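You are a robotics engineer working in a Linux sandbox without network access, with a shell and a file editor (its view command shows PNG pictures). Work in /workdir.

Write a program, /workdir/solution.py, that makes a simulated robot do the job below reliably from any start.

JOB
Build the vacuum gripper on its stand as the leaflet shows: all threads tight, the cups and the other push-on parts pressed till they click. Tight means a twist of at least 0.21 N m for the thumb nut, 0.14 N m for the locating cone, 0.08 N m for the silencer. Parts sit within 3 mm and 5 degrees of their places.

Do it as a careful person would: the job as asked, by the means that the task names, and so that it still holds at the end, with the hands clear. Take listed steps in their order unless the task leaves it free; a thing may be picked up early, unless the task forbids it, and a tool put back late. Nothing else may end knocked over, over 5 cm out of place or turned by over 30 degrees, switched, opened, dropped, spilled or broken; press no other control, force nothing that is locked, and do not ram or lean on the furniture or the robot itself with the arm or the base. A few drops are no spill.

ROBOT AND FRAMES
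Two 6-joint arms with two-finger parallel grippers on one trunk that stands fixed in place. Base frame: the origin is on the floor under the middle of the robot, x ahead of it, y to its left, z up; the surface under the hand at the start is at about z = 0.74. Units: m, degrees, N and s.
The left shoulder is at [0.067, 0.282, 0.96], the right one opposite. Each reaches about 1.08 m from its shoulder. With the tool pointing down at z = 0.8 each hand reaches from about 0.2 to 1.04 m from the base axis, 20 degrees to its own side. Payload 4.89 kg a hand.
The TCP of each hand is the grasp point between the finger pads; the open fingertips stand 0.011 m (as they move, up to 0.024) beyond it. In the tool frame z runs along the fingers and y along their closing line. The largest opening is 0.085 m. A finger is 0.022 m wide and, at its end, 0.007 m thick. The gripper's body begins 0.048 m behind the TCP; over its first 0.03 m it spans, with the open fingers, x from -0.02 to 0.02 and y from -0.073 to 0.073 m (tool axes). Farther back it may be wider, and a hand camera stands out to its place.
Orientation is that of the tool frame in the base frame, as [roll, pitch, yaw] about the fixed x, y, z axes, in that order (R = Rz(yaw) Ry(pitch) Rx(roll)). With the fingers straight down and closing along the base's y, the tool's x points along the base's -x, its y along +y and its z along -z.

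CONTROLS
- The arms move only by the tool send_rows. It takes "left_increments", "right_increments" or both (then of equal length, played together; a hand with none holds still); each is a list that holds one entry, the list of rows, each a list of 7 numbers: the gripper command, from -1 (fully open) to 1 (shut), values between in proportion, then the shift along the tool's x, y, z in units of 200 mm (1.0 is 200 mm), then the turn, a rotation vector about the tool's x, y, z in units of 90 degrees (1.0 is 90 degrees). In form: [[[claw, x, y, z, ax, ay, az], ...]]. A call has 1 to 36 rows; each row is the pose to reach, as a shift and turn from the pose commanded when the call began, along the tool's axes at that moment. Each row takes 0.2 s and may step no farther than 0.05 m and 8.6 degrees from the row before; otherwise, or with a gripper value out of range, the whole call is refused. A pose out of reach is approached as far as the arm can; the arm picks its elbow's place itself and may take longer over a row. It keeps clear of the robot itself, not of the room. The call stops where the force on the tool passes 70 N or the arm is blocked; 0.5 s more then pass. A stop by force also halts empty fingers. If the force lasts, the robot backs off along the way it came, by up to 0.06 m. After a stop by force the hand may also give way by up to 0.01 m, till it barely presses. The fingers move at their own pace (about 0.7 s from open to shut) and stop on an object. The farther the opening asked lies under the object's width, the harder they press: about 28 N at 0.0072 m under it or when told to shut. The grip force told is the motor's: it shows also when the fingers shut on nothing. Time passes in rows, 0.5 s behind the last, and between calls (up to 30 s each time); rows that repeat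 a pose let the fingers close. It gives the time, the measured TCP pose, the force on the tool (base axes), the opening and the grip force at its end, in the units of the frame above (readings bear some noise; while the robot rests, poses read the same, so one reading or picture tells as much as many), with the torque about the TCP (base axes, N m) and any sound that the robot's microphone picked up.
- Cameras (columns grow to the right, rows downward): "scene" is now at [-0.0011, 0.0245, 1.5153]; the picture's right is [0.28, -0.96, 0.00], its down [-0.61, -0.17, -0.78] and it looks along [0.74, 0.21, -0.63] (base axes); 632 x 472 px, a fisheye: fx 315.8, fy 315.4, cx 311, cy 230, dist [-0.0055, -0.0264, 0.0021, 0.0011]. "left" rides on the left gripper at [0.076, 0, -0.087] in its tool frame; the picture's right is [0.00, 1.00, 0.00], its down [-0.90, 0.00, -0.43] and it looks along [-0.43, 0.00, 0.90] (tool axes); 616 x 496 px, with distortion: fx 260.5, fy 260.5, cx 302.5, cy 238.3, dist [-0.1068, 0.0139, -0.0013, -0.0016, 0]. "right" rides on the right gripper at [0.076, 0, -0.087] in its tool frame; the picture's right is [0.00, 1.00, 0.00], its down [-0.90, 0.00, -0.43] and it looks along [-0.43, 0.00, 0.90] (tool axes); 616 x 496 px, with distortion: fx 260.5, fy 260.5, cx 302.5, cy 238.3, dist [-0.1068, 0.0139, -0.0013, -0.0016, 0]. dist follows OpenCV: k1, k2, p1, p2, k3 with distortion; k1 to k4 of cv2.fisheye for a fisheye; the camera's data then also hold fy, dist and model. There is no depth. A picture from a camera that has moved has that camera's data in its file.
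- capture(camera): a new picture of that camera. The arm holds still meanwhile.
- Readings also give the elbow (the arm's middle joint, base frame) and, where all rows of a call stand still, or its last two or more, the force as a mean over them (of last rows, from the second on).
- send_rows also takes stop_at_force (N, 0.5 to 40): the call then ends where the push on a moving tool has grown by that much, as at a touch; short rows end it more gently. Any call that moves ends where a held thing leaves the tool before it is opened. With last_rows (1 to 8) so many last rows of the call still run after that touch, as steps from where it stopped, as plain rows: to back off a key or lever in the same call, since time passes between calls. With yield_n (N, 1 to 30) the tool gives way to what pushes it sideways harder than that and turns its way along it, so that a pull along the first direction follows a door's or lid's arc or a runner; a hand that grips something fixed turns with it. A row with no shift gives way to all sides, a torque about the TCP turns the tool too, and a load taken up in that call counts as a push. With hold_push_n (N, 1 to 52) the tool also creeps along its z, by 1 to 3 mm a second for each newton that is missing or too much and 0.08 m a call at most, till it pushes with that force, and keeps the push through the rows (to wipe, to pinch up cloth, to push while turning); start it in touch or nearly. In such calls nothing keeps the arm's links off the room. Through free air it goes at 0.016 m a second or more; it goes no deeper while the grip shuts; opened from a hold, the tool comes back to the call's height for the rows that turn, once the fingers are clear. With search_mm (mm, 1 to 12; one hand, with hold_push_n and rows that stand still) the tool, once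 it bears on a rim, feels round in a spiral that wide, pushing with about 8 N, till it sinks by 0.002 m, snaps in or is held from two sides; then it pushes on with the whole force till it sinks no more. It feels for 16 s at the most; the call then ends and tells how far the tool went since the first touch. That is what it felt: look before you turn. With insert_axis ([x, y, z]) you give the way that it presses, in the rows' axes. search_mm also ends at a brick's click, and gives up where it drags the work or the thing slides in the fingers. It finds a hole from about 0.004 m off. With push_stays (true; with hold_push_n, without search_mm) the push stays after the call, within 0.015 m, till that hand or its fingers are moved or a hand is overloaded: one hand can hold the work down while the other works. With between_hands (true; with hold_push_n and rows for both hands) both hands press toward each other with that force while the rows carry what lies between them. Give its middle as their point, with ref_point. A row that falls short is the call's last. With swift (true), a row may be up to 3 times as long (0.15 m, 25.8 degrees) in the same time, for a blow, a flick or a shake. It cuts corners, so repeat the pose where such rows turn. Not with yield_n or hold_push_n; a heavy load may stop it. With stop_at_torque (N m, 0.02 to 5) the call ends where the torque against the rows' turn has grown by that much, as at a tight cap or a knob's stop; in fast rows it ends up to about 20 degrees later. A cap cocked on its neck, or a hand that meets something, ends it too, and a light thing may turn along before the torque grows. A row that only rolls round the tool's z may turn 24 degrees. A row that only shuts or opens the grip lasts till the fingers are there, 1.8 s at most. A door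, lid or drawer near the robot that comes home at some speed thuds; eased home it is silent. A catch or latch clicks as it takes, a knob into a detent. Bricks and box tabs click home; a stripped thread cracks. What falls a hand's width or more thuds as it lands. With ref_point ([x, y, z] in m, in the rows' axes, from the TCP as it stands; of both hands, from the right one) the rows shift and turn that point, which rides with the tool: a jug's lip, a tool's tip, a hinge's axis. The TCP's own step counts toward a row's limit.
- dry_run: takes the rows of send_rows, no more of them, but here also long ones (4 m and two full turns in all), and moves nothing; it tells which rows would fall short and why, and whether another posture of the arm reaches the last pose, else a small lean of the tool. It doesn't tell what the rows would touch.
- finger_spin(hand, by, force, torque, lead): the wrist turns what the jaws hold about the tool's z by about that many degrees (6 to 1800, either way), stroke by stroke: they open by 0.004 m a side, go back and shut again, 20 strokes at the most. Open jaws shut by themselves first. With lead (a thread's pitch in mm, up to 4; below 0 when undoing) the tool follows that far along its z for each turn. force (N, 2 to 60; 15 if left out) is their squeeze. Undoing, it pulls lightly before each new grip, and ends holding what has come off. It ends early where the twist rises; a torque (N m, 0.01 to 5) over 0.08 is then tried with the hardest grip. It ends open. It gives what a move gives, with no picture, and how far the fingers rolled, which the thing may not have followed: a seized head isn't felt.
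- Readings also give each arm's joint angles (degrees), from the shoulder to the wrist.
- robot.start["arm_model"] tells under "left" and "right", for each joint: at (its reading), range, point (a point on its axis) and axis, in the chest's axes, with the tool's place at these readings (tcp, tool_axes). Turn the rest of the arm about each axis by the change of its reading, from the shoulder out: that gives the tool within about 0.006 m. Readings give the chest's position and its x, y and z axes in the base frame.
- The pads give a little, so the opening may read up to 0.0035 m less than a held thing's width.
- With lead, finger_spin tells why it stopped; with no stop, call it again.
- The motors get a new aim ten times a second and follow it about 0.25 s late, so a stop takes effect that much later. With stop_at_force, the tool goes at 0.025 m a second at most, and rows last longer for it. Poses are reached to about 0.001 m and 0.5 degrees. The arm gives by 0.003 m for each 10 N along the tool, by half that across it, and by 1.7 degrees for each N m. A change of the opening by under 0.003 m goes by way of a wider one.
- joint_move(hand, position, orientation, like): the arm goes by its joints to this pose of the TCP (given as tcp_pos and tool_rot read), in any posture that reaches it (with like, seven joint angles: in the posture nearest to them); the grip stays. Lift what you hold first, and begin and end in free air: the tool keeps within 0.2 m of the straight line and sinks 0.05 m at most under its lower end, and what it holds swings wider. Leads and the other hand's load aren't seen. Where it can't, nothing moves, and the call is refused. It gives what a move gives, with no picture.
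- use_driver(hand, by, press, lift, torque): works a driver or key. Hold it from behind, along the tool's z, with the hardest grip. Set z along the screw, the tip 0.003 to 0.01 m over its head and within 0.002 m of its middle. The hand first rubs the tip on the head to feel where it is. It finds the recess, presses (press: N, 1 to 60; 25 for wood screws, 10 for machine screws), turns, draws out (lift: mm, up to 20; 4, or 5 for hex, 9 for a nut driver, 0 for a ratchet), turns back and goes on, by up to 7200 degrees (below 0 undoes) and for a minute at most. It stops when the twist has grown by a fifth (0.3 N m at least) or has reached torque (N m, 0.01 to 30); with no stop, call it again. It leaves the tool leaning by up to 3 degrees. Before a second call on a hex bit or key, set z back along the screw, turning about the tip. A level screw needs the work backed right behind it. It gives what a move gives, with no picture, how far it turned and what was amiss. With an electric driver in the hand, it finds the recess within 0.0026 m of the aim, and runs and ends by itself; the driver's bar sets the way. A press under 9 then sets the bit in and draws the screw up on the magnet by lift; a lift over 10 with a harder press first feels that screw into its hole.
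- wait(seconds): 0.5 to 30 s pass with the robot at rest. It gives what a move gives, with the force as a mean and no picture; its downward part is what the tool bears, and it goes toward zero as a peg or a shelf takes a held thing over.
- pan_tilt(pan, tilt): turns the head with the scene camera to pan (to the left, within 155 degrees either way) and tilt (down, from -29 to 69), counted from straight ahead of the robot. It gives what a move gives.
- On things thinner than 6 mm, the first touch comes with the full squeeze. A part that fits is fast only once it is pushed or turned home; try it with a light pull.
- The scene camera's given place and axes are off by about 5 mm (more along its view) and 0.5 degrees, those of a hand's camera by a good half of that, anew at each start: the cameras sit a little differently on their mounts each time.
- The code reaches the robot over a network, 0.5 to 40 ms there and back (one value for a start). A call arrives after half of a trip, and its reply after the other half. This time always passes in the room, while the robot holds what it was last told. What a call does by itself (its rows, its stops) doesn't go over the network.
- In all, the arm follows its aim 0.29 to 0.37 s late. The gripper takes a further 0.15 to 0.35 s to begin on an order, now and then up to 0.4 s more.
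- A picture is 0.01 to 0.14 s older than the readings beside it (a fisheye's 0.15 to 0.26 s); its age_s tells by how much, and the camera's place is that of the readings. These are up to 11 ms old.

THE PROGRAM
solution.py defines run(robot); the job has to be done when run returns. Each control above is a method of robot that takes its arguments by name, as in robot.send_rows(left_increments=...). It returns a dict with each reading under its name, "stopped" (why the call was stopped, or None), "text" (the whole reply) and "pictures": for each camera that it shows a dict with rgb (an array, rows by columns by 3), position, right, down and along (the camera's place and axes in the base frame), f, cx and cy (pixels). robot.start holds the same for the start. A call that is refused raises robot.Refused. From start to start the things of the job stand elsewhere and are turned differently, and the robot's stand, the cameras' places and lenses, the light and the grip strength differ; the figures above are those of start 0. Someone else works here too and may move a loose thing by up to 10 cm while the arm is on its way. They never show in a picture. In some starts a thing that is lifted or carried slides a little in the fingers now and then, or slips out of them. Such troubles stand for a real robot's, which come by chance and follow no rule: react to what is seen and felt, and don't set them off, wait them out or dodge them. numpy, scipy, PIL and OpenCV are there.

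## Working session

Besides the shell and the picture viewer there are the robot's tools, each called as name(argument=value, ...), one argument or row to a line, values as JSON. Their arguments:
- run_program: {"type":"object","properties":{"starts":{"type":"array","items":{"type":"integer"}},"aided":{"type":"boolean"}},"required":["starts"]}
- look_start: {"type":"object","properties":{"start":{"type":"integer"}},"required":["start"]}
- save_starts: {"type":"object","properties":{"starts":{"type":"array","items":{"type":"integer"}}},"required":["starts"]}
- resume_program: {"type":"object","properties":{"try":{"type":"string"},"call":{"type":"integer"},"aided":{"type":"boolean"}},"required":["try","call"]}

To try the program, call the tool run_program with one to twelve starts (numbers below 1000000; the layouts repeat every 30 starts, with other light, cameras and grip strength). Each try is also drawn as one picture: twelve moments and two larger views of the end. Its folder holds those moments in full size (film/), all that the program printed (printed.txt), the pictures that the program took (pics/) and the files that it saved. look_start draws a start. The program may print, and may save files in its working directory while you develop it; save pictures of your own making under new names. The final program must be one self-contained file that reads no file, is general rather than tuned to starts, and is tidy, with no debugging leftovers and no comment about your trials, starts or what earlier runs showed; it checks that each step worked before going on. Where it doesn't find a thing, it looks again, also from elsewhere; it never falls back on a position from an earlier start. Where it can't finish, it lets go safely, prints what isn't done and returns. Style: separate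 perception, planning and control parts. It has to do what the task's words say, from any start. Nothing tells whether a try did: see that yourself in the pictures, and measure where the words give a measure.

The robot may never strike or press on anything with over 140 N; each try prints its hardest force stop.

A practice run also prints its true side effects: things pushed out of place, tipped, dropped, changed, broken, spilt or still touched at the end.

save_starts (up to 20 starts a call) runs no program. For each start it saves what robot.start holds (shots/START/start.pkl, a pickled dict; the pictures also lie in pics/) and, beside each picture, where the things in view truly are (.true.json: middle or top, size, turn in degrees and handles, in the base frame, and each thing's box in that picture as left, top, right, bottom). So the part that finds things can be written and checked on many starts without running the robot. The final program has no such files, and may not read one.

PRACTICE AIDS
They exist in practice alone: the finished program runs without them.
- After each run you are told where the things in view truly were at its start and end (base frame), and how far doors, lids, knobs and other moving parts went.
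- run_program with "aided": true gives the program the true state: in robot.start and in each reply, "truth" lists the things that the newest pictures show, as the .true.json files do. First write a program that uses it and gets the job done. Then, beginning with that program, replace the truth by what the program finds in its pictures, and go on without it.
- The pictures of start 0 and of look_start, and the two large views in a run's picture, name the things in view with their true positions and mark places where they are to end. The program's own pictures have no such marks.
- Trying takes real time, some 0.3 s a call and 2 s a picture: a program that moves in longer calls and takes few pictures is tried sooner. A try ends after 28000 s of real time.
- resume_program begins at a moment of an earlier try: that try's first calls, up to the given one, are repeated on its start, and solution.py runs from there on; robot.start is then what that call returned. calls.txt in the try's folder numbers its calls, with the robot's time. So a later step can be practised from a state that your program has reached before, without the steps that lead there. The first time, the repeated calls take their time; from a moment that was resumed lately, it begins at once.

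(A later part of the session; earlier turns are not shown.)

run_program(
  starts=[76,77,78,79,80,81,82,83],
)

```text
start 76: the program ran to its end; ended at 3351 s after 1879 calls; force stops 0; side effects: none; picture: runs/028_start76/film.png
truly, at the start (base frame, m): gripper beam middle [0.816, 0.298, 0.766], turned 4.0 degrees; cross arm middle [0.825, 0.407, 0.766], turned -90.0 degrees; coil spring middle [0.846, 0.162, 0.752], turned 23.0 degrees; coil spring middle [0.678, -0.069, 0.752], turned 143.0 degrees; cross arm middle [0.757, 0.52, 0.766], turned -51.0 degrees; coil spring middle [0.79, -0.115, 0.752], turned -39.0 degrees; coil spring middle [0.807, 0.191, 0.752], turned -98.0 degrees; thumb nut middle [1.002, 0.086, 0.75], turned 61.0 degrees; locating cone middle [0.866, -0.109, 0.775], turned -152.0 degrees; bellows cup middle [0.764, -0.173, 0.755], turned -5.0 degrees; bellows cup middle [0.695, 0.14, 0.755], turned 80.0 degrees; thumb nut middle [0.886, -0.332, 0.75], turned 61.0 degrees; locating cone middle [0.716, -0.384, 0.775], turned -123.0 degrees; bellows cup middle [0.889, -0.172, 0.755], turned -147.0 degrees; bellows cup middle [0.7, -0.446, 0.755], turned 33.0 degrees; vacuum ejector middle [0.818, -0.328, 0.759], turned -86.0 degrees
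truly, at the end (base frame, m): gripper beam middle [0.855, 0.05, 0.811], turned -90.0 degrees; cross arm middle [0.854, -0.038, 0.837], turned -90.0 degrees; coil spring middle [0.946, 0.138, 0.843], turned 164.0 degrees; cross arm middle [0.854, 0.138, 0.837], turned -90.0 degrees; coil spring middle [0.762, -0.038, 0.843], turned -79.0 degrees; coil spring middle [0.945, -0.038, 0.843], turned -56.0 degrees; thumb nut middle [0.854, -0.038, 0.835], turned 176.0 degrees; locating cone middle [0.854, -0.094, 0.846], turned -31.0 degrees; bellows cup middle [0.762, -0.037, 0.87], turned 4.0 degrees; bellows cup middle [0.946, 0.138, 0.87], turned 106.0 degrees; thumb nut middle [0.855, 0.138, 0.835], turned -38.0 degrees; locating cone middle [0.855, 0.194, 0.846], turned 36.0 degrees; bellows cup middle [0.946, -0.038, 0.87], turned 168.0 degrees; bellows cup middle [0.762, 0.138, 0.87], turned 81.0 degrees; vacuum ejector middle [0.855, 0.05, 0.83], turned -90.0 degrees; silencer middle [0.855, 0.075, 0.859], turned -32.0 degrees
Taking stock again, because the sensor has left the fingers.
Taking stock again, because the sensor has left the fingers.
Taking stock again, because the fingers did not close on the part as they should.
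Taking stock again, because the thumb nut has left the fingers.
Taking stock again, because a part was heard to pop off.
Taking stock again, because the cup has left the fingers.
The gripper is built.

start 77: the program ran to its end; ended at 1875 s after 1031 calls; force stops 0; side effects: none; picture: runs/028_start77/film.png
truly, at the start (base frame, m): gripper beam middle [0.962, 0.237, 0.766], turned 95.0 degrees; cross arm middle [0.714, 0.187, 0.766], turned 160.0 degrees; coil spring middle [0.848, -0.147, 0.752], turned 52.0 degrees; coil spring middle [0.648, 0.037, 0.752], turned 66.0 degrees; cross arm middle [0.869, 0.491, 0.766], turned 59.0 degrees; coil spring middle [0.76, -0.086, 0.752], turned 8.0 degrees; coil spring middle [0.703, 0.051, 0.752], turned -112.0 degrees; thumb nut middle [0.874, -0.067, 0.75], turned 155.0 degrees; locating cone middle [0.728, -0.453, 0.775], turned 14.0 degrees; bellows cup middle [0.701, -0.2, 0.755], turned -18.0 degrees; bellows cup middle [0.949, -0.157, 0.755], turned -13.0 degrees; locating cone middle [0.908, -0.272, 0.775], turned 24.0 degrees; bellows cup middle [0.671, -0.3, 0.755], turned -85.0 degrees; bellows cup middle [1.013, -0.101, 0.755], turned 87.0 degrees; vacuum ejector middle [0.829, -0.358, 0.759], turned 68.0 degrees; silencer middle [0.814, -0.197, 0.76], turned -119.0 degrees
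truly, at the end (base frame, m): gripper beam middle [0.855, 0.05, 0.811], turned -90.0 degrees; cross arm middle [0.854, -0.038, 0.837], turned 90.0 degrees; coil spring middle [0.946, -0.039, 0.843], turned 3.0 degrees; coil spring middle [0.763, 0.138, 0.843], turned 80.0 degrees; cross arm middle [0.855, 0.138, 0.837], turned 90.0 degrees; coil spring middle [0.762, -0.038, 0.843], turned -11.0 degrees; coil spring middle [0.946, 0.138, 0.843], turned -106.0 degrees; thumb nut middle [0.854, -0.038, 0.835], turned -136.0 degrees; locating cone middle [0.855, 0.194, 0.846], turned 180.0 degrees; bellows cup middle [0.762, -0.038, 0.87], turned -4.0 degrees; bellows cup middle [0.947, 0.139, 0.87], turned -30.0 degrees; thumb nut middle [0.855, 0.138, 0.835], turned 26.0 degrees; locating cone middle [0.854, -0.094, 0.846], turned 176.0 degrees; bellows cup middle [0.763, 0.138, 0.87], turned -57.0 degrees; bellows cup middle [0.946, -0.038, 0.87], turned 52.0 degrees; vacuum ejector middle [0.855, 0.05, 0.83], turned -90.0 degrees
Taking stock again, because the fingers did not close on the part as they should.
The gripper is built.

start 78: the program ran to its end; ended at 2869 s after 1695 calls; force stops 0; side effects: none; picture: runs/028_start78/film.png
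truly, at the start (base frame, m): gripper beam middle [0.848, 0.125, 0.766], turned -4.0 degrees; cross arm middle [0.883, 0.294, 0.766], turned -109.0 degrees; coil spring middle [0.659, 0.334, 0.752], turned -123.0 degrees; coil spring middle [0.717, -0.023, 0.752], turned -49.0 degrees; cross arm middle [0.853, 0.391, 0.766], turned 97.0 degrees; coil spring middle [0.709, -0.114, 0.752], turned -86.0 degrees; coil spring middle [0.754, -0.103, 0.752], turned 8.0 degrees; thumb nut middle [0.932, -0.32, 0.75], turned 64.0 degrees; locating cone middle [0.926, -0.384, 0.775], turned 122.0 degrees; bellows cup middle [0.815, -0.651, 0.755], turned 25.0 degrees; thumb nut middle [0.7, -0.234, 0.75], turned -66.0 degrees; locating cone middle [0.777, -0.32, 0.775], turned -36.0 degrees; bellows cup middle [0.696, -0.328, 0.755], turned 82.0 degrees; bellows cup middle [1.076, -0.474, 0.755], turned -154.0 degrees; vacuum ejector middle [0.845, -0.207, 0.759], turned -5.0 degrees; silencer middle [0.845, -0.458, 0.76], turned 69.0 degrees
truly, at the end (base frame, m): gripper beam middle [0.855, -0.05, 0.811], turned -91.0 degrees; cross arm middle [0.854, -0.138, 0.837], turned -90.0 degrees; coil spring middle [0.947, 0.037, 0.843], turned -139.0 degrees; coil spring middle [0.764, 0.039, 0.843], turned -47.0 degrees; cross arm middle [0.856, 0.038, 0.837], turned 89.0 degrees; coil spring middle [0.762, -0.137, 0.843], turned -85.0 degrees; thumb nut middle [0.856, 0.038, 0.835], turned 174.0 degrees; locating cone middle [0.856, 0.094, 0.846], turned -25.0 degrees; bellows cup middle [0.948, 0.037, 0.87], turned 77.0 degrees; bellows cup middle [0.764, 0.039, 0.87], turned -141.0 degrees; thumb nut middle [0.854, -0.138, 0.835], turned 76.0 degrees; locating cone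 middle [0.853, -0.194, 0.846], turned 157.0 degrees; bellows cup middle [0.762, -0.137, 0.87], turned 99.0 degrees; bellows cup middle [0.946, -0.139, 0.87], turned -138.0 degrees; vacuum ejector middle [0.855, -0.05, 0.83], turned -91.0 degrees; silencer middle [0.855, -0.025, 0.859], turned -113.0 degrees
Taking stock again, because the fingers did not close on the part as they should.
Taking stock again, because the thumb nut has left the fingers.
Taking stock again, because a part was heard to pop off.
Taking stock again, because the cone has left the fingers.
Taking stock again, because the spring has left the fingers.
The gripper is built.

start 79: the program ran to its end; ended at 1975 s after 1140 calls; force stops 0; side effects: none; picture: runs/028_start79/film.png
truly, at the start (base frame, m): gripper beam middle [0.873, 0.297, 0.766], turned -19.0 degrees; cross arm middle [0.945, 0.561, 0.766], turned -86.0 degrees; coil spring middle [0.695, -0.022, 0.752], turned 99.0 degrees; coil spring middle [0.871, 0.131, 0.752], turned 136.0 degrees; cross arm middle [0.727, 0.445, 0.766], turned -87.0 degrees; coil spring middle [0.674, 0.144, 0.752], turned 75.0 degrees; coil spring middle [0.673, 0.031, 0.752], turned 12.0 degrees; thumb nut middle [0.935, -0.499, 0.75], turned -143.0 degrees; locating cone middle [0.687, -0.221, 0.775], turned -89.0 degrees; bellows cup middle [0.879, -0.203, 0.755], turned 1.0 degrees; bellows cup middle [0.695, 0.096, 0.755], turned 3.0 degrees; locating cone middle [0.779, -0.38, 0.775], turned 172.0 degrees; bellows cup middle [0.678, -0.295, 0.755], turned -1.0 degrees; bellows cup middle [0.95, -0.161, 0.755], turned 133.0 degrees; vacuum ejector middle [0.894, -0.378, 0.759], turned -48.0 degrees; silencer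 middle [1.08, -0.147, 0.76], turned 53.0 degrees
truly, at the end (base frame, m): gripper beam middle [0.855, 0.05, 0.811], turned -90.0 degrees; cross arm middle [0.854, 0.138, 0.837], turned -90.0 degrees; coil spring middle [0.762, -0.037, 0.843], turned 72.0 degrees; cross arm middle [0.855, -0.037, 0.837], turned -90.0 degrees; coil spring middle [0.947, 0.139, 0.843], turned 102.0 degrees; coil spring middle [0.947, -0.038, 0.843], turned -2.0 degrees; thumb nut middle [0.855, 0.138, 0.835], turned 5.0 degrees; locating cone middle [0.854, -0.094, 0.846], turned 36.0 degrees; bellows cup middle [0.762, 0.138, 0.87], turned 23.0 degrees; bellows cup middle [0.763, -0.037, 0.87], turned -5.0 degrees; thumb nut middle [0.854, -0.038, 0.835], turned -119.0 degrees; locating cone middle [0.855, 0.194, 0.846], turned -4.0 degrees; bellows cup middle [0.946, 0.139, 0.87], turned 24.0 degrees; bellows cup middle [0.947, -0.038, 0.87], turned 141.0 degrees; vacuum ejector middle [0.855, 0.05, 0.83], turned -90.0 degrees; silencer middle [0.855, 0.075, 0.859], turned -88.0 degrees
Taking stock again, because the fingers did not close on the part as they should.
The gripper is built.

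start 80: the program ran to its end; ended at 1710 s after 937 calls; force stops 0; side effects: none; picture: runs/028_start80/film.png
truly, at the start (base frame, m): gripper beam middle [0.879, 0.119, 0.766], turned 178.0 degrees; cross arm middle [0.808, 0.263, 0.766], turned 97.0 degrees; coil spring middle [0.866, -0.227, 0.752], turned 70.0 degrees; coil spring middle [0.68, 0.062, 0.752], turned 65.0 degrees; cross arm middle [0.935, 0.434, 0.766], turned 89.0 degrees; coil spring middle [0.74, -0.066, 0.752], turned -9.0 degrees; coil spring middle [0.698, -0.077, 0.752], turned 79.0 degrees; thumb nut middle [0.739, -0.379, 0.75], turned -85.0 degrees; locating cone middle [0.734, -0.46, 0.775], turned -74.0 degrees; bellows cup middle [0.835, -0.539, 0.755], turned 127.0 degrees; bellows cup middle [0.985, -0.432, 0.755], turned -119.0 degrees; thumb nut middle [0.675, -0.245, 0.75], turned 100.0 degrees; locating cone middle [1.031, -0.323, 0.775], turned 51.0 degrees; bellows cup middle [0.742, -0.598, 0.755], turned 102.0 degrees; bellows cup middle [0.835, -0.401, 0.755], turned 86.0 degrees; vacuum ejector middle [0.882, -0.287, 0.759], turned 20.0 degrees
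truly, at the end (base frame, m): gripper beam middle [0.855, -0.05, 0.811], turned -91.0 degrees; cross arm middle [0.854, -0.138, 0.837], turned 90.0 degrees; coil spring middle [0.945, -0.139, 0.843], turned 78.0 degrees; coil spring middle [0.765, 0.04, 0.843], turned 13.0 degrees; cross arm middle [0.857, 0.038, 0.837], turned 89.0 degrees; coil spring middle [0.762, -0.137, 0.843], turned -23.0 degrees; coil spring middle [0.948, 0.037, 0.843], turned 96.0 degrees; thumb nut middle [0.856, 0.038, 0.835], turned 128.0 degrees; locating cone middle [0.857, 0.094, 0.846], turned 143.0 degrees; bellows cup middle [0.765, 0.039, 0.87], turned 169.0 degrees; bellows cup middle [0.946, -0.139, 0.87], turned -95.0 degrees; thumb nut middle [0.854, -0.138, 0.835], turned -118.0 degrees; locating cone middle [0.853, -0.194, 0.846], turned -172.0 degrees; bellows cup middle [0.949, 0.036, 0.87], turned 152.0 degrees; bellows cup middle [0.762, -0.137, 0.87], turned 106.0 degrees; vacuum ejector middle [0.855, -0.05, 0.83], turned -91.0 degrees
The gripper is built.

start 81: the program ran to its end; ended at 3346 s after 1916 calls; force stops 0; side effects: none; picture: runs/028_start81/film.png
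truly, at the start (base frame, m): gripper beam middle [0.839, 0.266, 0.766], turned 107.0 degrees; cross arm middle [0.823, 0.565, 0.766], turned -116.0 degrees; coil spring middle [0.697, -0.058, 0.752], turned -65.0 degrees; coil spring middle [0.828, -0.049, 0.752], turned -174.0 degrees; cross arm middle [0.825, 0.467, 0.766], turned -90.0 degrees; coil spring middle [0.682, -0.148, 0.752], turned 143.0 degrees; coil spring middle [0.718, -0.195, 0.752], turned 142.0 degrees; thumb nut middle [0.969, 0.004, 0.75], turned -164.0 degrees; locating cone middle [0.977, -0.082, 0.775], turned 79.0 degrees; bellows cup middle [0.865, -0.095, 0.755], turned 168.0 degrees; bellows cup middle [0.759, -0.457, 0.755], turned -79.0 degrees; thumb nut middle [0.781, -0.208, 0.75], turned -102.0 degrees; locating cone middle [0.839, -0.306, 0.775], turned -79.0 degrees; bellows cup middle [0.754, -0.265, 0.755], turned 49.0 degrees; bellows cup middle [0.872, -0.495, 0.755], turned 118.0 degrees; vacuum ejector middle [0.866, -0.181, 0.759], turned 47.0 degrees
truly, at the end (base frame, m): gripper beam middle [0.855, 0.05, 0.811], turned -90.0 degrees; cross arm middle [0.856, 0.138, 0.837], turned -90.0 degrees; coil spring middle [0.763, -0.037, 0.843], turned -122.0 degrees; coil spring middle [0.946, -0.038, 0.843], turned 151.0 degrees; cross arm middle [0.854, -0.037, 0.837], turned -90.0 degrees; coil spring middle [0.947, 0.139, 0.843], turned 168.0 degrees; thumb nut middle [0.854, -0.038, 0.835], turned -12.0 degrees; locating cone middle [0.854, -0.094, 0.846], turned 160.0 degrees; bellows cup middle [0.762, -0.037, 0.87], turned -119.0 degrees; bellows cup middle [0.764, 0.138, 0.87], turned -33.0 degrees; thumb nut middle [0.855, 0.138, 0.835], turned 7.0 degrees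; locating cone middle [0.855, 0.194, 0.846], turned 56.0 degrees; bellows cup middle [0.946, -0.038, 0.87], turned 59.0 degrees; bellows cup middle [0.948, 0.138, 0.87], turned 169.0 degrees; vacuum ejector middle [0.855, 0.05, 0.83], turned -90.0 degrees; silencer middle [0.855, 0.075, 0.859], turned 162.0 degrees
Taking stock again, because the fingers did not close on the part as they should.
Taking stock again, because the spring has left the fingers.
Taking stock again, because the cross arm has left the fingers.
Taking stock again, because the cross arm has left the fingers.
Taking stock again, because the cross arm has left the fingers.
Taking stock again, because the silencer has left the fingers.
Taking stock again, because a part was heard to pop off.
Taking stock again, because the plug has left the fingers.
The gripper is built.

start 82: the program ran to its end; ended at 1754 s after 956 calls; force stops 0; side effects: none; picture: runs/028_start82/film.png
truly, at the start (base frame, m): gripper beam middle [0.829, 0.156, 0.766], turned 10.0 degrees; cross arm middle [0.833, 0.329, 0.766], turned -82.0 degrees; coil spring middle [0.695, -0.054, 0.752], turned 111.0 degrees; coil spring middle [0.958, 0.01, 0.752], turned -161.0 degrees; cross arm middle [0.963, 0.453, 0.766], turned -72.0 degrees; coil spring middle [0.877, -0.276, 0.752], turned -177.0 degrees; coil spring middle [0.726, -0.098, 0.752], turned 110.0 degrees; thumb nut middle [0.809, -0.188, 0.75], turned 54.0 degrees; locating cone middle [1.025, -0.381, 0.775], turned 108.0 degrees; bellows cup middle [0.749, -0.26, 0.755], turned 166.0 degrees; bellows cup middle [0.738, -0.498, 0.755], turned 50.0 degrees; thumb nut middle [0.975, -0.438, 0.75], turned 169.0 degrees; locating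 cone middle [0.755, -0.334, 0.775], turned 171.0 degrees; bellows cup middle [0.95, -0.294, 0.755], turned -136.0 degrees; bellows cup middle [0.813, -0.542, 0.755], turned 172.0 degrees; vacuum ejector middle [0.658, -0.241, 0.759], turned 89.0 degrees
truly, at the end (base frame, m): gripper beam middle [0.855, -0.05, 0.811], turned -91.0 degrees; cross arm middle [0.854, -0.138, 0.837], turned -91.0 degrees; coil spring middle [0.765, 0.039, 0.843], turned 122.0 degrees; coil spring middle [0.948, 0.036, 0.843], turned -146.0 degrees; cross arm middle [0.856, 0.038, 0.837], turned -91.0 degrees; coil spring middle [0.946, -0.139, 0.843], turned 136.0 degrees; coil spring middle [0.762, -0.136, 0.843], turned 110.0 degrees; thumb nut middle [0.854, -0.138, 0.835], turned 157.0 degrees; locating cone middle [0.857, 0.094, 0.846], turned -33.0 degrees; bellows cup middle [0.762, -0.137, 0.87], turned 175.0 degrees; bellows cup middle [0.948, 0.037, 0.87], turned 94.0 degrees; thumb nut middle [0.856, 0.038, 0.835], turned 2.0 degrees; locating cone middle [0.853, -0.194, 0.846], turned -48.0 degrees; bellows cup middle [0.946, -0.139, 0.87], turned -119.0 degrees; bellows cup middle [0.764, 0.039, 0.87], turned -149.0 degrees; vacuum ejector middle [0.855, -0.05, 0.83], turned -91.0 degrees
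Taking stock again, because the fingers did not close on the part as they should.
The gripper is built.

start 83: the program ran to its end; ended at 1748 s after 951 calls; force stops 0; side effects: none; picture: runs/028_start83/film.png
truly, at the start (base frame, m): gripper beam middle [0.818, 0.185, 0.766], turned -175.0 degrees; cross arm middle [0.809, 0.313, 0.766], turned -98.0 degrees; coil spring middle [0.897, 0.079, 0.752], turned -44.0 degrees; coil spring middle [0.696, 0.077, 0.752], turned -151.0 degrees; cross arm middle [0.745, 0.436, 0.766], turned 64.0 degrees; coil spring middle [0.985, 0.005, 0.752], turned -13.0 degrees; coil spring middle [0.963, -0.168, 0.752], turned -153.0 degrees; thumb nut middle [0.766, -0.527, 0.75], turned 168.0 degrees; locating cone middle [0.731, -0.02, 0.775], turned -157.0 degrees; bellows cup middle [0.678, -0.101, 0.755], turned -29.0 degrees; bellows cup middle [0.8, -0.631, 0.755], turned 42.0 degrees; thumb nut middle [0.659, -0.322, 0.75], turned -170.0 degrees; locating cone middle [0.913, -0.439, 0.775], turned -95.0 degrees; bellows cup middle [0.627, -0.221, 0.755], turned 109.0 degrees; bellows cup middle [0.812, -0.303, 0.755], turned -127.0 degrees; vacuum ejector middle [0.717, -0.237, 0.759], turned -9.0 degrees
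truly, at the end (base frame, m): gripper beam middle [0.855, -0.05, 0.811], turned -91.0 degrees; cross arm middle [0.854, -0.138, 0.837], turned -91.0 degrees; coil spring middle [0.947, 0.038, 0.843], turned -50.0 degrees; coil spring middle [0.763, 0.04, 0.843], turned -151.0 degrees; cross arm middle [0.855, 0.038, 0.837], turned 89.0 degrees; coil spring middle [0.946, -0.14, 0.843], turned -17.0 degrees; coil spring middle [0.763, -0.138, 0.843], turned -80.0 degrees; thumb nut middle [0.856, 0.038, 0.835], turned -12.0 degrees; locating cone middle [0.853, -0.194, 0.846], turned -34.0 degrees; bellows cup middle [0.762, -0.137, 0.87], turned -32.0 degrees; bellows cup middle [0.947, 0.037, 0.87], turned 97.0 degrees; thumb nut middle [0.854, -0.138, 0.835], turned -29.0 degrees; locating cone middle [0.857, 0.094, 0.846], turned 128.0 degrees; bellows cup middle [0.763, 0.04, 0.87], turned 128.0 degrees; bellows cup middle [0.946, -0.14, 0.87], turned -108.0 degrees; vacuum ejector middle [0.855, -0.05, 0.83], turned -91.0 degrees
The gripper is built.
```

```bash
cd /workdir && cat lg.sh && for r in 76 77 78 79 81 82; do echo == $r; grep -n -B9 "did not close" runs/028_start$r/log.txt | cut -c1-200; done
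```

```text
#!/bin/bash
# lg.sh RUN from to [grep]
awk -v a=$2 -v b=$3 '$1>=a && $1<=b' /workdir/runs/$1/log.txt | sed -E "s/ +/ /g; s/\{'stop_at_force': ([0-9.]+)\}/F\1/; s/\{'hold_push_n': ([0-9.]+)\}/P\1/; s/stopped in row ([0-9]+) \((left|right) hand\): /STOP\1 /; s/truth-belief/tb/g; s/Grip\(side=|pitch=|flipped=|lying=//g; s/\{'by.*\} //; s/the twist at the wrist rose to the torque asked for/TIGHT/; s/; the commanded pose is now the measured one//; s/(left|right) joints allow a turn about the tool.s z of: \[[^]]*\]//; s/ \[[0-9. -]+\] d\[/ d[/; s/, / /g" | grep -E "${4:-.}" | cut -c1-${W:-190}
== 76
470- 612 1086.3   take thumb nut [ 886. -332.  740.] tilt 0 ('right', 0, 0, 0) cost 5.4 to (array([ 680., -220.,  740.]), 0)
471- 613 1091.8     . r 20  [ 884.  -319.1  843.9]  f [-0.4, 0.1, 0.2] m -0.02 g 36.7 N 0.1
472- 614 1093.1     . r 3  [ 886.4 -333.1  842.1]  f [0.2, -0.2, -0.2] m 0.0 g 36.7 N 0.2
473- 617 1095.6     . r 2  [ 883.7 -332.3  790.2]  f [0.3, -0.1, -0.7] m -0.02 g 36.7 N 0.1
474- 618 1096.5     . r 1  [ 885.3 -331.6  790.6]  f [-0.7, -0.1, -0.7] m 0.0 g 36.7 N 0.0
475- 619 1098.2     . r 5 {'stop_at_force': 4} [ 885.7 -330.8  768.6]  f [-0.4, 0.6, 0.7] m 0.01 g 36.7 N 0.0
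476- 619 1098.2   close moved [-0.   0.6 -0. ] 
477- 620 1099.8     . r 1  [ 885.7 -330.7  768.7]  f [-0.4, 0.2, 0.3] m 0.01 g 0.2 N 27.3
478- 621 1101.1     . r 1  [ 885.7 -330.7  768.7]  f [-0.7, -0.7, 0.3] m 0.03 g 36.2 N 0.1
479: 621 1101.1 >> Taking stock again, because the fingers did not close on the part as they should.
== 77
48-  84  165.5     . l 18  [ 451.6  599.6 1049.1]  f [0.1, -0.1, -0.5] m -0.02 g 30.0 N 0.1
49-  85  170.0     . r 19  [871.4 -65.4 843.8]  f [-0.4, -0.7, 0.1] m -0.01 g 36.0 N 0.1
50-  88  172.3     . r 2  [870.8 -65.2 791.1]  f [0.3, 0.2, -0.2] m 0.01 g 36.0 N 0.1
51-  89  173.2     . r 1  [872.4 -66.2 789.8]  f [0.5, 0.6, 0.9] m 0.01 g 36.0 N 0.0
52-  90  174.0     . r 1  [874.6 -67.2 791.2]  f [0.1, -0.3, 0.0] m -0.01 g 36.0 N 0.1
53-  91  175.7     . r 5 {'stop_at_force': 4} [873.7 -66.4 768.5]  f [-0.2, -0.4, 0.6] m 0.02 g 36.0 N 0.0
54-  91  175.7   close moved [-0.4  0.4 -0. ] 
55-  92  177.2     . r 1  [873.8 -66.4 768.3]  f [-0.4, 0.8, 0.4] m 0.0 g 0.0 N 23.4
56-  93  178.4     . r 1  [873.8 -66.4 768.3]  f [-1.1, 0.7, 0.3] m -0.01 g 36.8 N 0.1
57:  93  178.4 >> Taking stock again, because the fingers did not close on the part as they should.
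== 78
61-  98  185.0     . r 2  [733.4 238.8 802.6]  f [-0.5, 0.0, 0.3] m -0.03 g 44.4 N 0.0
62- 100  186.1 STEP beam cpu 42
63- 100  186.1   take spring [ 754. -103.  740.] tilt 0 ('right', 0, 0, 0) cost 4.5 to (array([ 780., -240.,  740.]), 0)
64- 101  192.4     . r 13  [ 751.2 -103.6  842.1]  f [-0.4, 0.0, 0.4] m 0.02 g 26.1 N 0.0
65- 104  194.7     . r 2  [ 753.1 -102.4  796.3]  f [-1.2, -0.9, -0.9] m 0.0 g 26.1 N 0.1
66- 105  196.5     . r 6 {'stop_at_force': 4} [ 752.1 -103.3  766. ]  f [-0.4, -1.4, 0.3] m 0.01 g 26.1 N 0.1
67- 105  196.5   close moved [-0.   0.2 -0. ] 
68- 106  197.9     . r 1  [ 752.  -103.2  766. ]  f [0.1, 0.1, 0.0] m -0.01 g 0.2 N 24.6
69- 107  199.4     . r 1  [ 752.  -103.2  766. ]  f [-0.1, -0.6, 0.0] m 0.0 g 25.8 N 0.0
70: 107  199.4 >> Taking stock again, because the fingers did not close on the part as they should.
== 79
319- 343  601.8     . r 6  [ 457.2 -602.4 1055.3]  f [-0.1, -0.4, 0.1] m 0.02 g 36.9 N 0.0
320- 344  605.7     . l 16  [656.8 237.  836.5]  f [-0.1, -0.2, -0.6] m 0.02 g 36.4 N 0.0
321- 347  608.0     . l 2  [656.7 235.7 783.7]  f [-0.6, 0.0, 0.3] m 0.01 g 36.4 N 0.0
322- 348  608.8     . l 1  [656.5 237.7 787.4]  f [0.1, 0.7, 0.5] m 0.01 g 36.4 N 0.2
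323- 349  609.6     . l 1  [658.8 238.  788.1]  f [-0.2, -1.1, 0.2] m 0.01 g 36.4 N 0.0
324- 350  611.2     . l 5 {'stop_at_force': 4} [658.1 237.3 766.8]  f [0.4, 0.0, -0.4] m -0.01 g 36.4 N 0.0
325- 350  611.2   close moved [ 0.1 -0.5 -0. ] 
326- 351  612.7     . l 1  [658.1 237.3 766.7]  f [1.2, -0.1, -0.2] m -0.02 g 0.0 N 30.2
327- 352  614.1     . l 1  [658.1 237.3 766.7]  f [0.2, -0.6, 0.9] m 0.02 g 37.1 N 0.0
328: 352  614.1 >> Taking stock again, because the fingers did not close on the part as they should.
== 81
48-  84  160.6     . l 20  [ 484.   520.2 1021.1]  f [0.0, 0.0, -1.3] m 0.0 g 36.9 N 0.1
49-  85  162.0     . l 4  [ 449.8  600.1 1046.4]  f [-0.6, -0.3, -0.8] m -0.06 g 36.9 N 0.0
50-  86  166.4     . r 18  [865.5 -94.2 840.5]  f [-0.2, -0.4, -0.3] m 0.0 g 45.2 N 0.1
51-  89  168.5     . r 1  [865.  -93.6 798.9]  f [0.5, 0.1, -0.3] m 0.03 g 45.2 N 0.1
52-  90  169.3     . r 1  [864.5 -95.1 798.7]  f [0.5, -0.8, 0.1] m 0.04 g 45.2 N 0.1
53-  91  171.2     . r 6 {'stop_at_force': 4} [865.5 -95.9 770.4]  f [0.5, 0.2, 0.2] m 0.02 g 45.2 N 0.1
54-  91  171.2   close moved [-0.1 -0.1  0. ] 
55-  92  172.9     . r 1  [865.5 -95.9 770.5]  f [0.2, 0.7, -0.6] m -0.03 g 0.0 N 26.3
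56-  93  174.4     . r 1  [865.5 -95.9 770.5]  f [1.0, 0.7, 1.2] m -0.02 g 44.4 N 0.0
57:  93  174.4 >> Taking stock again, because the fingers did not close on the part as they should.
== 82
767- 760 1425.8   take spring [940. 261. 740.] tilt 0 ('left', 0, 0, 20) cost 2.7 to spring 1 on the left cross arm
768- 761 1431.3     . r 20  [ 448.3 -598.5 1049.1]  f [0.3, 0.8, 0.9] m 0.0 g 26.2 N 0.0
769- 762 1435.7     . l 18  [934.6 261.7 845.2]  f [0.7, -0.8, 0.0] m 0.01 g 26.0 N 0.1
770- 765 1438.0     . l 2  [936.8 260.5 798.1]  f [0.4, -0.2, 0.3] m 0.02 g 26.0 N 0.1
771- 766 1438.8     . l 1  [936.  261.8 797.8]  f [-0.3, 1.0, 1.0] m -0.01 g 26.0 N 0.0
772- 767 1440.7     . l 6 {'stop_at_force': 4} [936.1 261.8 771.8]  f [0.4, 0.4, -0.8] m 0.02 g 26.0 N 0.1
773- 767 1440.7   close moved [1.5 0.5 0. ] 
774- 768 1441.9     . l 1  [936.1 261.9 771.8]  f [0.7, 0.1, 0.1] m -0.03 g 0.0 N 31.0
775- 769 1443.2     . l 1  [936.1 261.9 771.8]  f [0.4, -0.3, 0.1] m 0.02 g 26.0 N 0.1
776: 769 1443.2 >> Taking stock again, because the fingers did not close on the part as they should.
```

View /workdir/runs/028_start81/film.png

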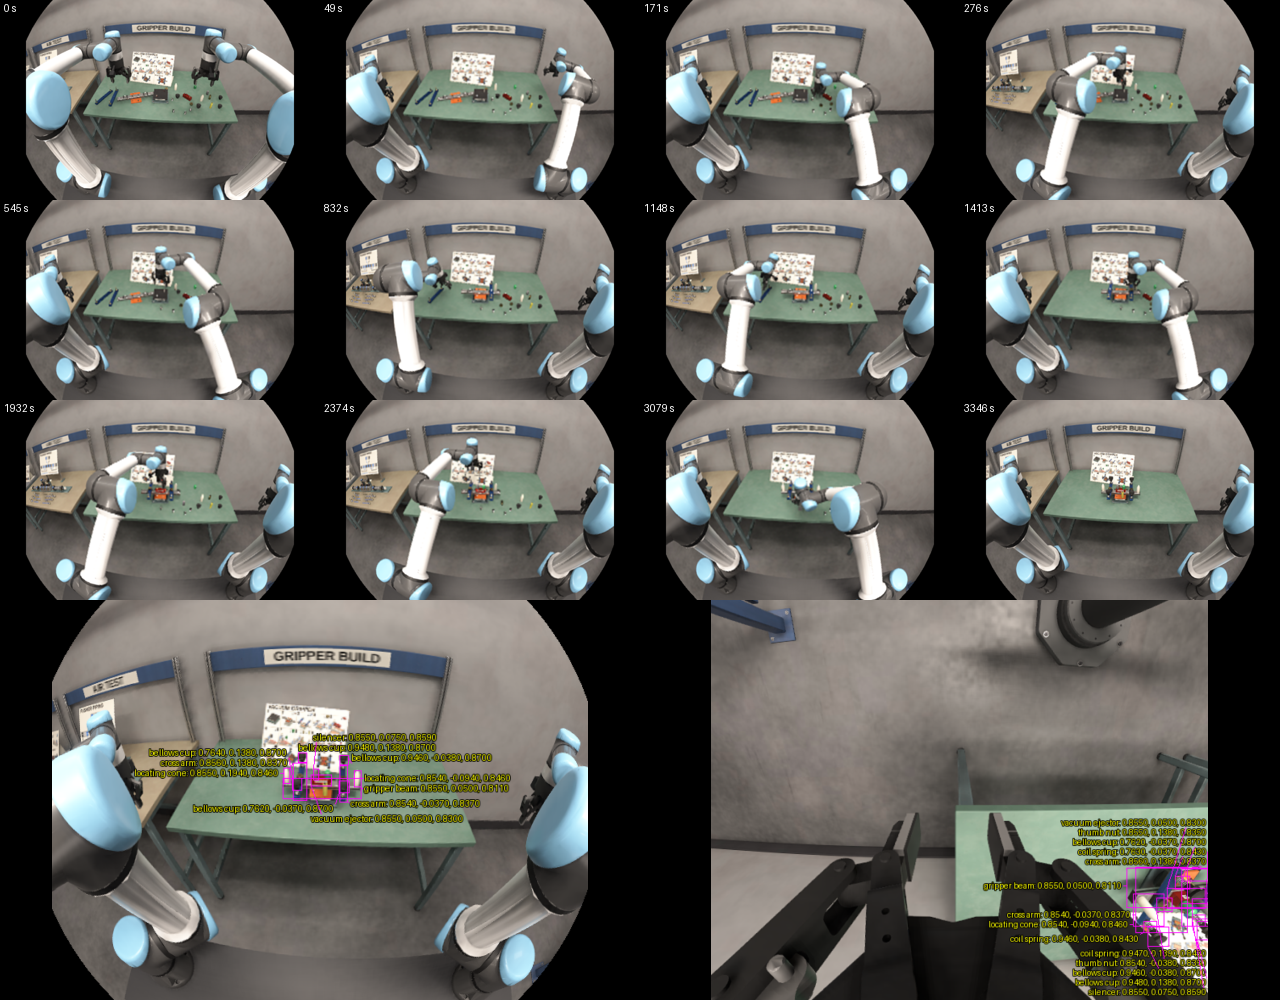

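```bash
cd /workdir && for r in 76 77 78 79 80 81 82 83; do echo == $r; grep -E ">>|identified|END|  take.*tilt [1-9]" runs/028_start$r/log.txt | sed -E 's/ +/ /g; s/Taking stock again, because//' | cut -c1-170; done
```

```text
== 76
 91 181.7 >>  the sensor has left the fingers.
 173 316.4 identified sensor (array([ 965., -107., 749.]), 'tilt 90', False, 'fit 1.36', '') cpu 52
 173 316.4 take sensor [962. -80. 749.] tilt 90 ('right', 90, 0, -60) cost 19.1 to (array([ 940., -400., 740.]), 0)
 181 331.6 >>  the sensor has left the fingers.
 263 468.4 identified sensor (array([968., -89., 749.]), 'tilt 90', False, 'fit 1.41', '') cpu 63
 263 468.4 take sensor [965. -62. 749.] tilt 90 ('right', 90, 0, -60) cost 16.7 to (array([ 940., -400., 740.]), 0)
 363 638.4 identified sensor (array([ 941., -399., 768.]), 'tilt 0', np.True_, 'fit 1.35', '') cpu 74
 621 1101.1 >>  the fingers did not close on the part as they should.
 703 1239.3 identified thumb nut (array([ 928., -371., 750.]), 'tilt 0', np.True_, 'fit 1.15', '') cpu 110
 731 1294.9 >>  the thumb nut has left the fingers.
 813 1431.2 identified thumb nut (array([ 692., -206., 750.]), 'tilt 0', np.True_, 'fit 1.18', '') cpu 127
1029 1837.0 >>  a part was heard to pop off.
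1109 1968.8 identified silencer (array([855., 75., 864.]), 'tilt 1', np.False_, 'fit 0.60', '') cpu 148
1121 1989.8 take silencer [855. 76. 844.] tilt 1 ('left', 0, 0, 0) cost 0.0 to silencer
1551 2773.1 >>  the cup has left the fingers.
1631 2911.3 identified cup (array([723., 137., 755.]), 'tilt 180', False, 'fit 1.39', '') cpu 204
1631 2911.3 take cup [723. 137. 769.] tilt 180 ('left', 180, 0, -135) cost 10.9 to (array([753., 287., 759.]), 90)
1634 2924.4 take cup [723. 137. 769.] tilt 180 ('left', 180, 0, -135) cost 11.2 to (array([753., 287., 759.]), 90)
1637 2930.2 take cup [723. 138. 769.] tilt 180 ('left', 180, 0, -135) cost 10.9 to (array([753., 287., 759.]), 90)
1731 3093.0 identified cup (array([740., 280., 757.]), 'tilt 90', False, 'fit 1.27', '') cpu 231
1731 3093.0 take cup [753. 287. 757.] tilt 90 ('left', 90, 0, -45) cost 8.6 to (array([740., 280., 740.]), 0)
1823 3253.9 identified cup (array([739., 280., 755.]), 'tilt 0', np.True_, 'fit 1.44', '') cpu 251
1879 3350.5 >> The gripper is built.
1879 3350.5 END cpu 257 mem 219
== 77
 93 178.4 >>  the fingers did not close on the part as they should.
 174 309.7 identified thumb nut (array([807., -53., 750.]), 'tilt 0', np.True_, 'fit 1.04', '') cpu 54
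1031 1874.9 >> The gripper is built.
1031 1874.9 END cpu 114 mem 217
== 78
 107 199.4 >>  the fingers did not close on the part as they should.
 189 330.9 identified spring (array([ 773., -152., 751.]), 'tilt 0', np.True_, 'fit 1.12', '') cpu 56
 277 475.6 >>  the thumb nut has left the fingers.
 360 609.9 identified thumb nut (array([ 698., -233., 750.]), 'tilt 0', np.True_, 'fit 1.14', '') cpu 84
 711 1230.1 >>  a part was heard to pop off.
 793 1362.4 identified silencer (array([855., -25., 864.]), 'tilt 0', np.False_, 'fit 0.80', '') cpu 110
 929 1595.2 >>  the cone has left the fingers.
1013 1732.3 identified cone (array([ 910., -229., 752.]), 'tilt 90', False, 'fit 1.50', '') cpu 134
1013 1732.3 take cone [ 943. -242. 752.] tilt 90 ('right', 90, 0, -90) cost 10.3 to (array([ 870., -357., 752.]), 90)
1110 1893.2 identified cone (array([ 839., -343., 752.]), 'tilt 90', False, 'fit 1.46', '') cpu 148
1110 1893.2 take cone [ 869. -361. 752.] tilt 90 ('right', 90, 0, -55) cost 8.8 to (array([ 800., -340., 740.]), 0)
1207 2054.4 identified cone (array([ 800., -339., 775.]), 'tilt 0', np.True_, 'fit 1.33', '') cpu 162
1396 2411.5 >>  the spring has left the fingers.
1479 2550.3 identified spring (array([ 900., -350., 752.]), 'tilt 0', np.True_, 'fit 1.13', '') cpu 187
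1695 2869.3 >> The gripper is built.
1695 2869.3 END cpu 208 mem 220
== 79
 352 614.1 >>  the fingers did not close on the part as they should.
 431 740.4 identified thumb nut (array([647., 335., 750.]), 'tilt 0', np.True_, 'fit 1.14', '') cpu 68
1140 1975.0 >> The gripper is built.
1140 1975.0 END cpu 112 mem 215
== 80
 937 1710.2 >> The gripper is built.
 937 1710.2 END cpu 97 mem 202
== 81
 93 174.4 >>  the fingers did not close on the part as they should.
 174 304.9 identified cup (array([ 924., -105., 755.]), 'tilt 0', np.True_, 'fit 1.51', '') cpu 48
 183 330.2 >>  the spring has left the fingers.
 264 458.4 identified spring (array([754., -27., 748.]), 'tilt 90', False, 'fit 0.65', '') cpu 61
 264 458.4 take spring [763. -34. 748.] tilt 90 ('right', 90, 0, 45) cost 9.0 to (array([720., 40., 740.]), 0)
 358 615.7 identified spring (array([720., 39., 751.]), 'tilt 0', np.True_, 'fit 0.96', '') cpu 72
 420 720.6 >>  the cross arm has left the fingers.
 500 847.8 identified cross arm (array([857., 454., 766.]), 'tilt 0', np.True_, 'fit 1.23', '') cpu 100
 508 871.0 >>  the cross arm has left the fingers.
 588 998.7 identified cross arm (array([857., 455., 766.]), 'tilt 0', np.True_, 'fit 1.23', '') cpu 118
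 596 1020.9 >>  the cross arm has left the fingers.
 676 1147.8 identified cross arm (array([875., 371., 766.]), 'tilt 0', np.True_, 'fit 1.22', '') cpu 136
1059 1842.2 >>  the silencer has left the fingers.
1139 1974.4 identified silencer (array([ 780., -143., 760.]), 'tilt 0', np.True_, 'fit 1.16', '') cpu 165
1168 2040.8 >>  a part was heard to pop off.
1249 2169.9 identified silencer (array([855., 75., 862.]), 'tilt 0', np.False_, 'fit 0.48', '') cpu 179
1347 2353.9 >>  the plug has left the fingers.
1429 2489.2 identified plug (array([ 790., -131., 750.]), 'tilt 90', False, 'fit 1.24', '') cpu 199
1429 2489.2 take plug [ 812. -133. 750.] tilt 90 ('right', 90, 0, -45) cost 11.9 to (array([ 760., -120., 740.]), 0)
1525 2653.9 identified plug (array([ 760., -121., 762.]), 'tilt 0', np.True_, 'fit 1.32', '') cpu 215
1916 3346.3 >> The gripper is built.
1916 3346.3 END cpu 253 mem 225
== 82
 769 1443.2 >>  the fingers did not close on the part as they should.
 848 1570.6 identified spring (array([948., 192., 751.]), 'tilt 0', np.True_, 'fit 0.89', '') cpu 95
 956 1754.2 >> The gripper is built.
 956 1754.2 END cpu 108 mem 215
== 83
 951 1747.8 >> The gripper is built.
 951 1747.8 END cpu 102 mem 205
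```

```bash
cd /workdir && for r in 76 78 81; do echo == $r; n=$(grep "heard to pop" runs/028_start$r/log.txt | head -1 | awk '{print $1}'); W=170 ./lg.sh 028_start$r $((n-12)) $((n+1)); done
```

```text
== 76
1017 1819.3 . l 1 d[-0.4 -0.9 12. ] f [-0.2 -0.6 0.6] m -0.01 g 20.5 N 16.2
1018 1820.3 . l 1 d[ 1. -0.8 41.8] f [-0.3 0.5 0.1] m 0.0 g 20.5 N 16.9
1020 1821.3 load moved [-0.5 0.4 -0.4] [-0.1 -1. -0. ] | host 
1021 1824.3 . l 8 F3.0 d[-0.7 0.1 11.8] f [1.4 0.4 -0.1] m 0.0 g 20.5 N 16.8
1022 1825.2 . l 1 d[-0.7 0. 11.9] f [0.6 0.0 -0.5] m -0.01 g 20.5 N 16.6
1023 1826.2 . l 1 d[ 0. -0.7 11.8] f [0.0 0.3 0.0] m -0.03 g 20.5 N 16.5
1024 1827.1 . l 1 d[-0.1 -0.5 12.6] f [-0.1 -0.2 0.3] m 0.0 g 20.5 N 16.5
1025 1828.0 . l 1 d[ 1.2 1.1 12.5] f [-1.3 0.2 0.3] m 0.0 g 20.5 N 17.0
1026 1829.0 . l 1 d[ 0.1 -0.3 11.5] f [0.8 -0.2 0.8] m -0.02 g 20.5 N 16.7
1027 1832.3 . l 24 F3.0 d[-1. 0.4 4. ] f [0.1 0.4 0.1] m 0.03 g 20.5 N 16.6 STOP14 F
1027 1832.3 screw
1028 1834.6 . l 8 {'yield_n': 1} d[-0.1 0.8 3.6] f [3.0 -1.8 -1.1] m 0.01 g 20.9 N 16.5
1029 1837.0 . l 8 {'yield_n': 1} d[-1. 0.5 5.4] f [0.4 1.3 0.3] m 0.0 g 20.9 N 17.2 heard: pop
1029 1837.0 >> Taking stock again because a part was heard to pop off.
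1029 1837.0 let_go
1030 1839.0 . l 1 [853.6 76.5 878.3] f [-0.1 -0.1 -0.2] m -0.01 g 29.4 N 0.0
== 78
 699 1208.9 . r 10 {'yield_n': 1} [ 847.2 -459.7 773.2] f [0.3 0.2 0.5] m -0.02 g 20.1 N 13.7
 699 1208.9 mate
 700 1214.0 . r 20 d[ 42.1 -134. 28. ] f [-0.8 0.2 -0.1] m 0.01 g 20.1 N 14.0
 701 1216.4 . r 9 d[-1.9 2.3 40.1] f [-0.5 -0.5 0.0] m 0.02 g 20.1 N 13.3
 703 1217.4 load moved [-0.7 0.1 -0. ] [ 0. -1.1 0. ] | host 
 704 1219.9 . r 7 F3.0 d[-0.3 1.9 13.6] f [-0.9 0.1 -0.2] m -0.02 g 20.1 N 13.2
 705 1220.7 . r 1 d[-0.3 0.5 11.6] f [0.8 0.1 -0.9] m -0.03 g 20.1 N 12.9
 706 1221.5 . r 1 d[-0.5 -0.6 12.8] f [0.0 0.8 -0.2] m 0.06 g 20.1 N 13.5
 707 1222.5 . r 1 d[-0.3 0.4 11.6] f [-0.2 -0.5 -0.7] m 0.01 g 20.1 N 13.3
 708 1223.3 . r 1 d[ 0.4 0.9 11.2] f [-0.7 -0.5 0.1] m 0.0 g 20.1 N 13.7
 709 1224.1 . r 1 d[-0.2 0.2 14. ] f [-0.1 0.9 -0.1] m -0.02 g 20.1 N 13.0
 710 1227.8 . r 24 F3.0 d[ 0. -0.1 4.3] f [0.4 3.0 0.7] m 0.03 g 20.1 N 13.2 STOP16 F
 710 1227.8 screw
 711 1230.1 . r 8 {'yield_n': 1} d[-0.3 -0.5 5.4] f [0.4 3.7 1.4] m 0.01 g 20.1 N 13.2 heard: pop
 711 1230.1 >> Taking stock again because a part was heard to pop off.
 711 1230.1 let_go
 712 1231.3 . r 1 [854.7 -24.9 876.1] f [0.1 -0.4 0.4] m 0.02 g 30.1 N 0.0
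== 81
1156 2016.6 . l 8 {'yield_n': 1} d[0.3 0.4 3.8] f [1.2 0.3 0.9] m -0.04 g 20.8 N 12.3
1157 2018.8 . l 8 {'yield_n': 1} d[ 0.7 -0.5 3.5] f [0.0 -3.4 -0.6] m 0.0 g 20.8 N 11.6
1158 2021.2 . l 8 {'yield_n': 1} d[-0.2 -1. 3.4] f [-2.9 -3.3 -0.9] m 0.01 g 20.8 N 11.9
1159 2022.9 . l 5 {'yield_n': 1} d[-0.2 -0.5 3. ] f [-2.8 -0.6 -1.3] m 0.06 g 20.8 N 12.0
1160 2024.6 . l 1 [855.9 75.7 876.7] f [-0.1 0.5 0.7] m -0.01 g 30.0 N 0.0
1161 2029.3 . l 20 [855.5 75.1 877. ] f [0.0 0.3 0.1] m 0.0 g 30.0 N 0.0
1162 2033.4 . l 17 [855.6 74.8 877.1] f [0.0 0.1 -0.6] m -0.01 g 30.0 N 0.0
1163 2034.2 . l 1 [855.6 75. 877. ] f [0.3 0.4 0.2] m -0.04 g 30.0 N 0.1
1164 2035.1 . l 1 [855.6 75. 877. ] f [-1.0 -0.1 -0.4] m 0.03 g 30.0 N 0.1
1165 2036.0 . l 1 [854.6 75.9 876.1] f [0.0 0.9 0.6] m 0.01 g 30.0 N 0.1
1166 2036.9 . l 1 [854.3 75.1 877.2] f [0.2 -0.2 -0.2] m -0.02 g 30.0 N 0.0
1167 2037.7 . l 1 [855.7 75.6 876.4] f [0.8 0.3 -0.9] m -0.02 g 30.0 N 0.1
1168 2040.8 . l 10 {'yield_n': 1} [855.6 75.5 876.3] f [-0.2 -0.4 -0.1] m -0.03 g 20.8 N 13.6 heard: pop
1168 2040.8 >> Taking stock again because a part was heard to pop off.
1168 2040.8 let_go
1169 2042.1 . l 1 [855.6 75.5 876.3] f [1.3 -0.3 1.2] m 0.02 g 29.2 N 0.1
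```

```bash
cd /workdir && cat tw.py && python tw.py 028 | cut -c1-260
```

```text
import re,sys,glob
for f in sorted(glob.glob(f'runs/{sys.argv[1]}*/log.txt')):
    name=None; cur=''; print(f)
    for l in open(f):
        if 'STEP' in l or 'inspect' in l or '>>' in l:
            if cur and (len(sys.argv)<3 or re.search(sys.argv[2],name+l)): print(' ',name,cur,'!!'*('>>' in l))
            cur=''
            if 'STEP' in l: name=l.split('STEP')[1].split('cpu')[0].strip()
        elif 'tighten' in l: cur+=' T'
        elif "'yield_n'" in l:
            m=re.search(r'\. (\w) (\d+) .* m (\S+) g \S+ N (\S+)',l)
            if m[2]=='10': cur=cur if 'T' in cur else ''; cur+=f' |{m[1]}{float(m[4]):.0f}N'
            elif cur: cur+=f' {float(m[3])*100:.0f}'+("'" if m[2]!='1' else '')
runs/028_start76/log.txt
  right thumb nut  |r13N 0' 11' 18 16 16 11 T 9 11 2 12 12 17 14 |r20N T 4 6 18 24 15 14 17 10 9 16 24 16 18 18 9 7 T 16 14 20 28 24 29 28 22 22 16 20 28 37 
  left thumb nut  |l16N 2' 13' 12 6 10 13 T 20 16 15 13 11 12 6 |l26N T 21 15 11 6 10 17 25 23 24 16 14 10 18 23 30 27 T 41 
  silencer  |l17N 1' 0' !!
  silencer  |l16N 22' 25 22 14 20 T 14 13 
  filter  |l13N 
  right cone  |r16N 1' 1' 25' 23 26 22 21 T 19 20 24 
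  left cone  |l13N 2' 2' 12' 20 26 20 19 T 18 20 13 15 21 19 21 
runs/028_start77/log.txt
  right thumb nut  |r15N 4' 9' 13 15 7 -6 T 7 5 6 8 14 12 10 |r23N T 6 13 13 15 14 10 9 2 12 20 24 15 14 11 10 5 T 6 12 19 25 21 26 23 12 13 18 27 31 
  left thumb nut  |l14N 3' 13' 12 7 5 2 13' 11 8 2 5 10' 12 12 8 4 T 7 9 18 15 9 9 8 |l18N T 19 7 13 8 1 11 17 17 16 17 12 10 6 8 13 20 T 26 31 
  silencer  |l12N 5' 2' 8' 11 20 16 12 T 15 
  filter  |r12N 
  right cone  |r12N 1' 4' 11' 11 14 12 10 T 14 16 16 16 15 9 10 |r17N T 16 16 22 
  left cone  |l14N 2' 2' 21' 17 20 14 15 T 19 21 23 
runs/028_start78/log.txt
  right thumb nut  |r15N -3' 8' 6 5 17 19 T 14 16 11 8 8 1 13 |r26N T 12 12 4 12 5 21 15 16 12 6 10 16 17 17 13 13 T 24 18 13 13 16 26 35 
  left thumb nut  |l15N 1' 18' 10 10 8 5 T 4 16 17 12 18 9 8 |l26N T 21 25 23 19 12 9 7 7 2 21 16 12 9 12 5 11 T 23 31 
  silencer  |r14N 1' !!
  silencer  |r12N 0' 11' 8 8 14 13 T 14 13 
  filter  |r13N 
  right cone  |r12N 2' 5' 12' 10 16 16 16 T 12 15 7 10 11 13 17 |r20N T 23 
  left cone  |l12N 0' -1' 16' 10 9 9 15 T 18 14 14 12 12 10 15 |l21N T 25 
runs/028_start79/log.txt
  right thumb nut  |r14N 4' 4' 8' 13 6 8 5 T 10 13 18 12 12 9 12 |r22N T 8 7 12 22 24 19 18 13 12 7 10 15 21 18 18 17 T 25 16 16 28 28 36 
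  left thumb nut  |l14N -3' 11' 10 11 3 7 T 11 18 12 10 9 8 4 |l22N T 16 16 12 11 0 10 15 19 16 16 8 4 13 17 25 22 T 38 
  silencer  |l14N -1' 0' 5' 18' 19 15 15 10 T 11 15 
  filter  |r14N 
  right cone  |r14N 1' 3' 21' 24 21 20 19 T 18 10 11 19 23 
  left cone  |l14N 2' 2' 24' 19 21 14 13 T 9 14 21 21 
runs/028_start80/log.txt
  right thumb nut  |r14N 1' 4' 16' 10 11 2 7 T 10 24 15 14 11 10 9 |r21N T 12 20 27 35 
  left thumb nut  |l14N 2' 20' 17 11 11 14 T 6 11 20 18 14 16 13 |l22N T 26 26 24 20 19 13 10 13 18 26 20 18 17 11 12 18 T 31 
  silencer  |r14N 3' 3' 14' 19 18 20 22 T 16 
  filter  |r11N 
  right cone  |r13N 1' 3' 29' 21 23 24 19 T 15 19 25 
  left cone  |l14N 2' 5' 18' 20 20 25 20 T 20 12 12 19 27 
runs/028_start81/log.txt
  right thumb nut  |r15N 4' 6' 7' 11' 10 8 4 10 T 17 15 16 13 8 5 5 |r19N T 8 11 10 1 4 10 21 15 16 8 6 11 18 21 18 15 T 24 22 19 13 9 15 23 30 22 21 19 13 11 21 30 32 
  left thumb nut  |l13N 3' 7' 15' 11 10 7 7 T 0 11 18 17 13 10 9 |l19N T 12 9 4 8 13 23 14 16 12 11 7 13 21 18 13 14 T 19 12 10 8 12 20 27 26 27 16 18 13 19 23 30 29 
  silencer  |l13N !!
  silencer  |l14N !!
  silencer  |l13N 8' 5 12 13 16 T 14 12 14 
  filter  |r12N 
  right cone  |r12N 2' 1' 15' 13 8 18 13 T 19 15 12 15 11 14 16 |r18N T 25 
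  left cone  |l15N 3' -1' 14' 14 18 23 21 T 22 
runs/028_start82/log.txt
  right thumb nut  |r14N 3' 15' 14 14 8 -2 T 13 17 18 14 13 14 8 |r22N T 23 22 22 15 15 10 10 12 26 25 19 15 13 10 19 23 T 34 
  left thumb nut  |l15N 2' 8' 10 5 13 18 T 19 12 16 9 10 6 11 |l24N T 22 14 13 12 14 24 22 18 16 13 5 17 22 29 21 14 T 33 
  silencer  |r14N 0' 3' 16' 19 16 13 14 T 15 
  filter  |r12N 
  right cone  |r11N 1' 2' 14' 9 12 18 19 T 21 21 
  left cone  |l15N 1' 3' 24' 21 21 24 19 T 18 19 25 
runs/028_start83/log.txt
  right thumb nut  |r15N 4' 8' 13 15 10 10 T 9 0 13 19 20 14 13 |r24N T 20 23 25 22 21 19 12 6 7 13 24 24 21 17 13 6 T 18 30 35 
  left thumb nut  |l12N 1' 8' 11 8 6 8 T 8 3 11 11 14 9 7 |l19N T 15 24 23 18 16 17 15 7 5 14 17 21 14 9 10 3 T 21 28 31 
  silencer  |r12N -1' 7' 1' 19' 20 14 10 8 T 15 
  filter  |r12N 
  right cone  |r11N -3' 1' 17' 19 12 10 9 T 15 16 17 18 16 13 11 |r23N T 24 
  left cone  |l16N 4' -2' 23' 22 16 17 16 T 22 
```

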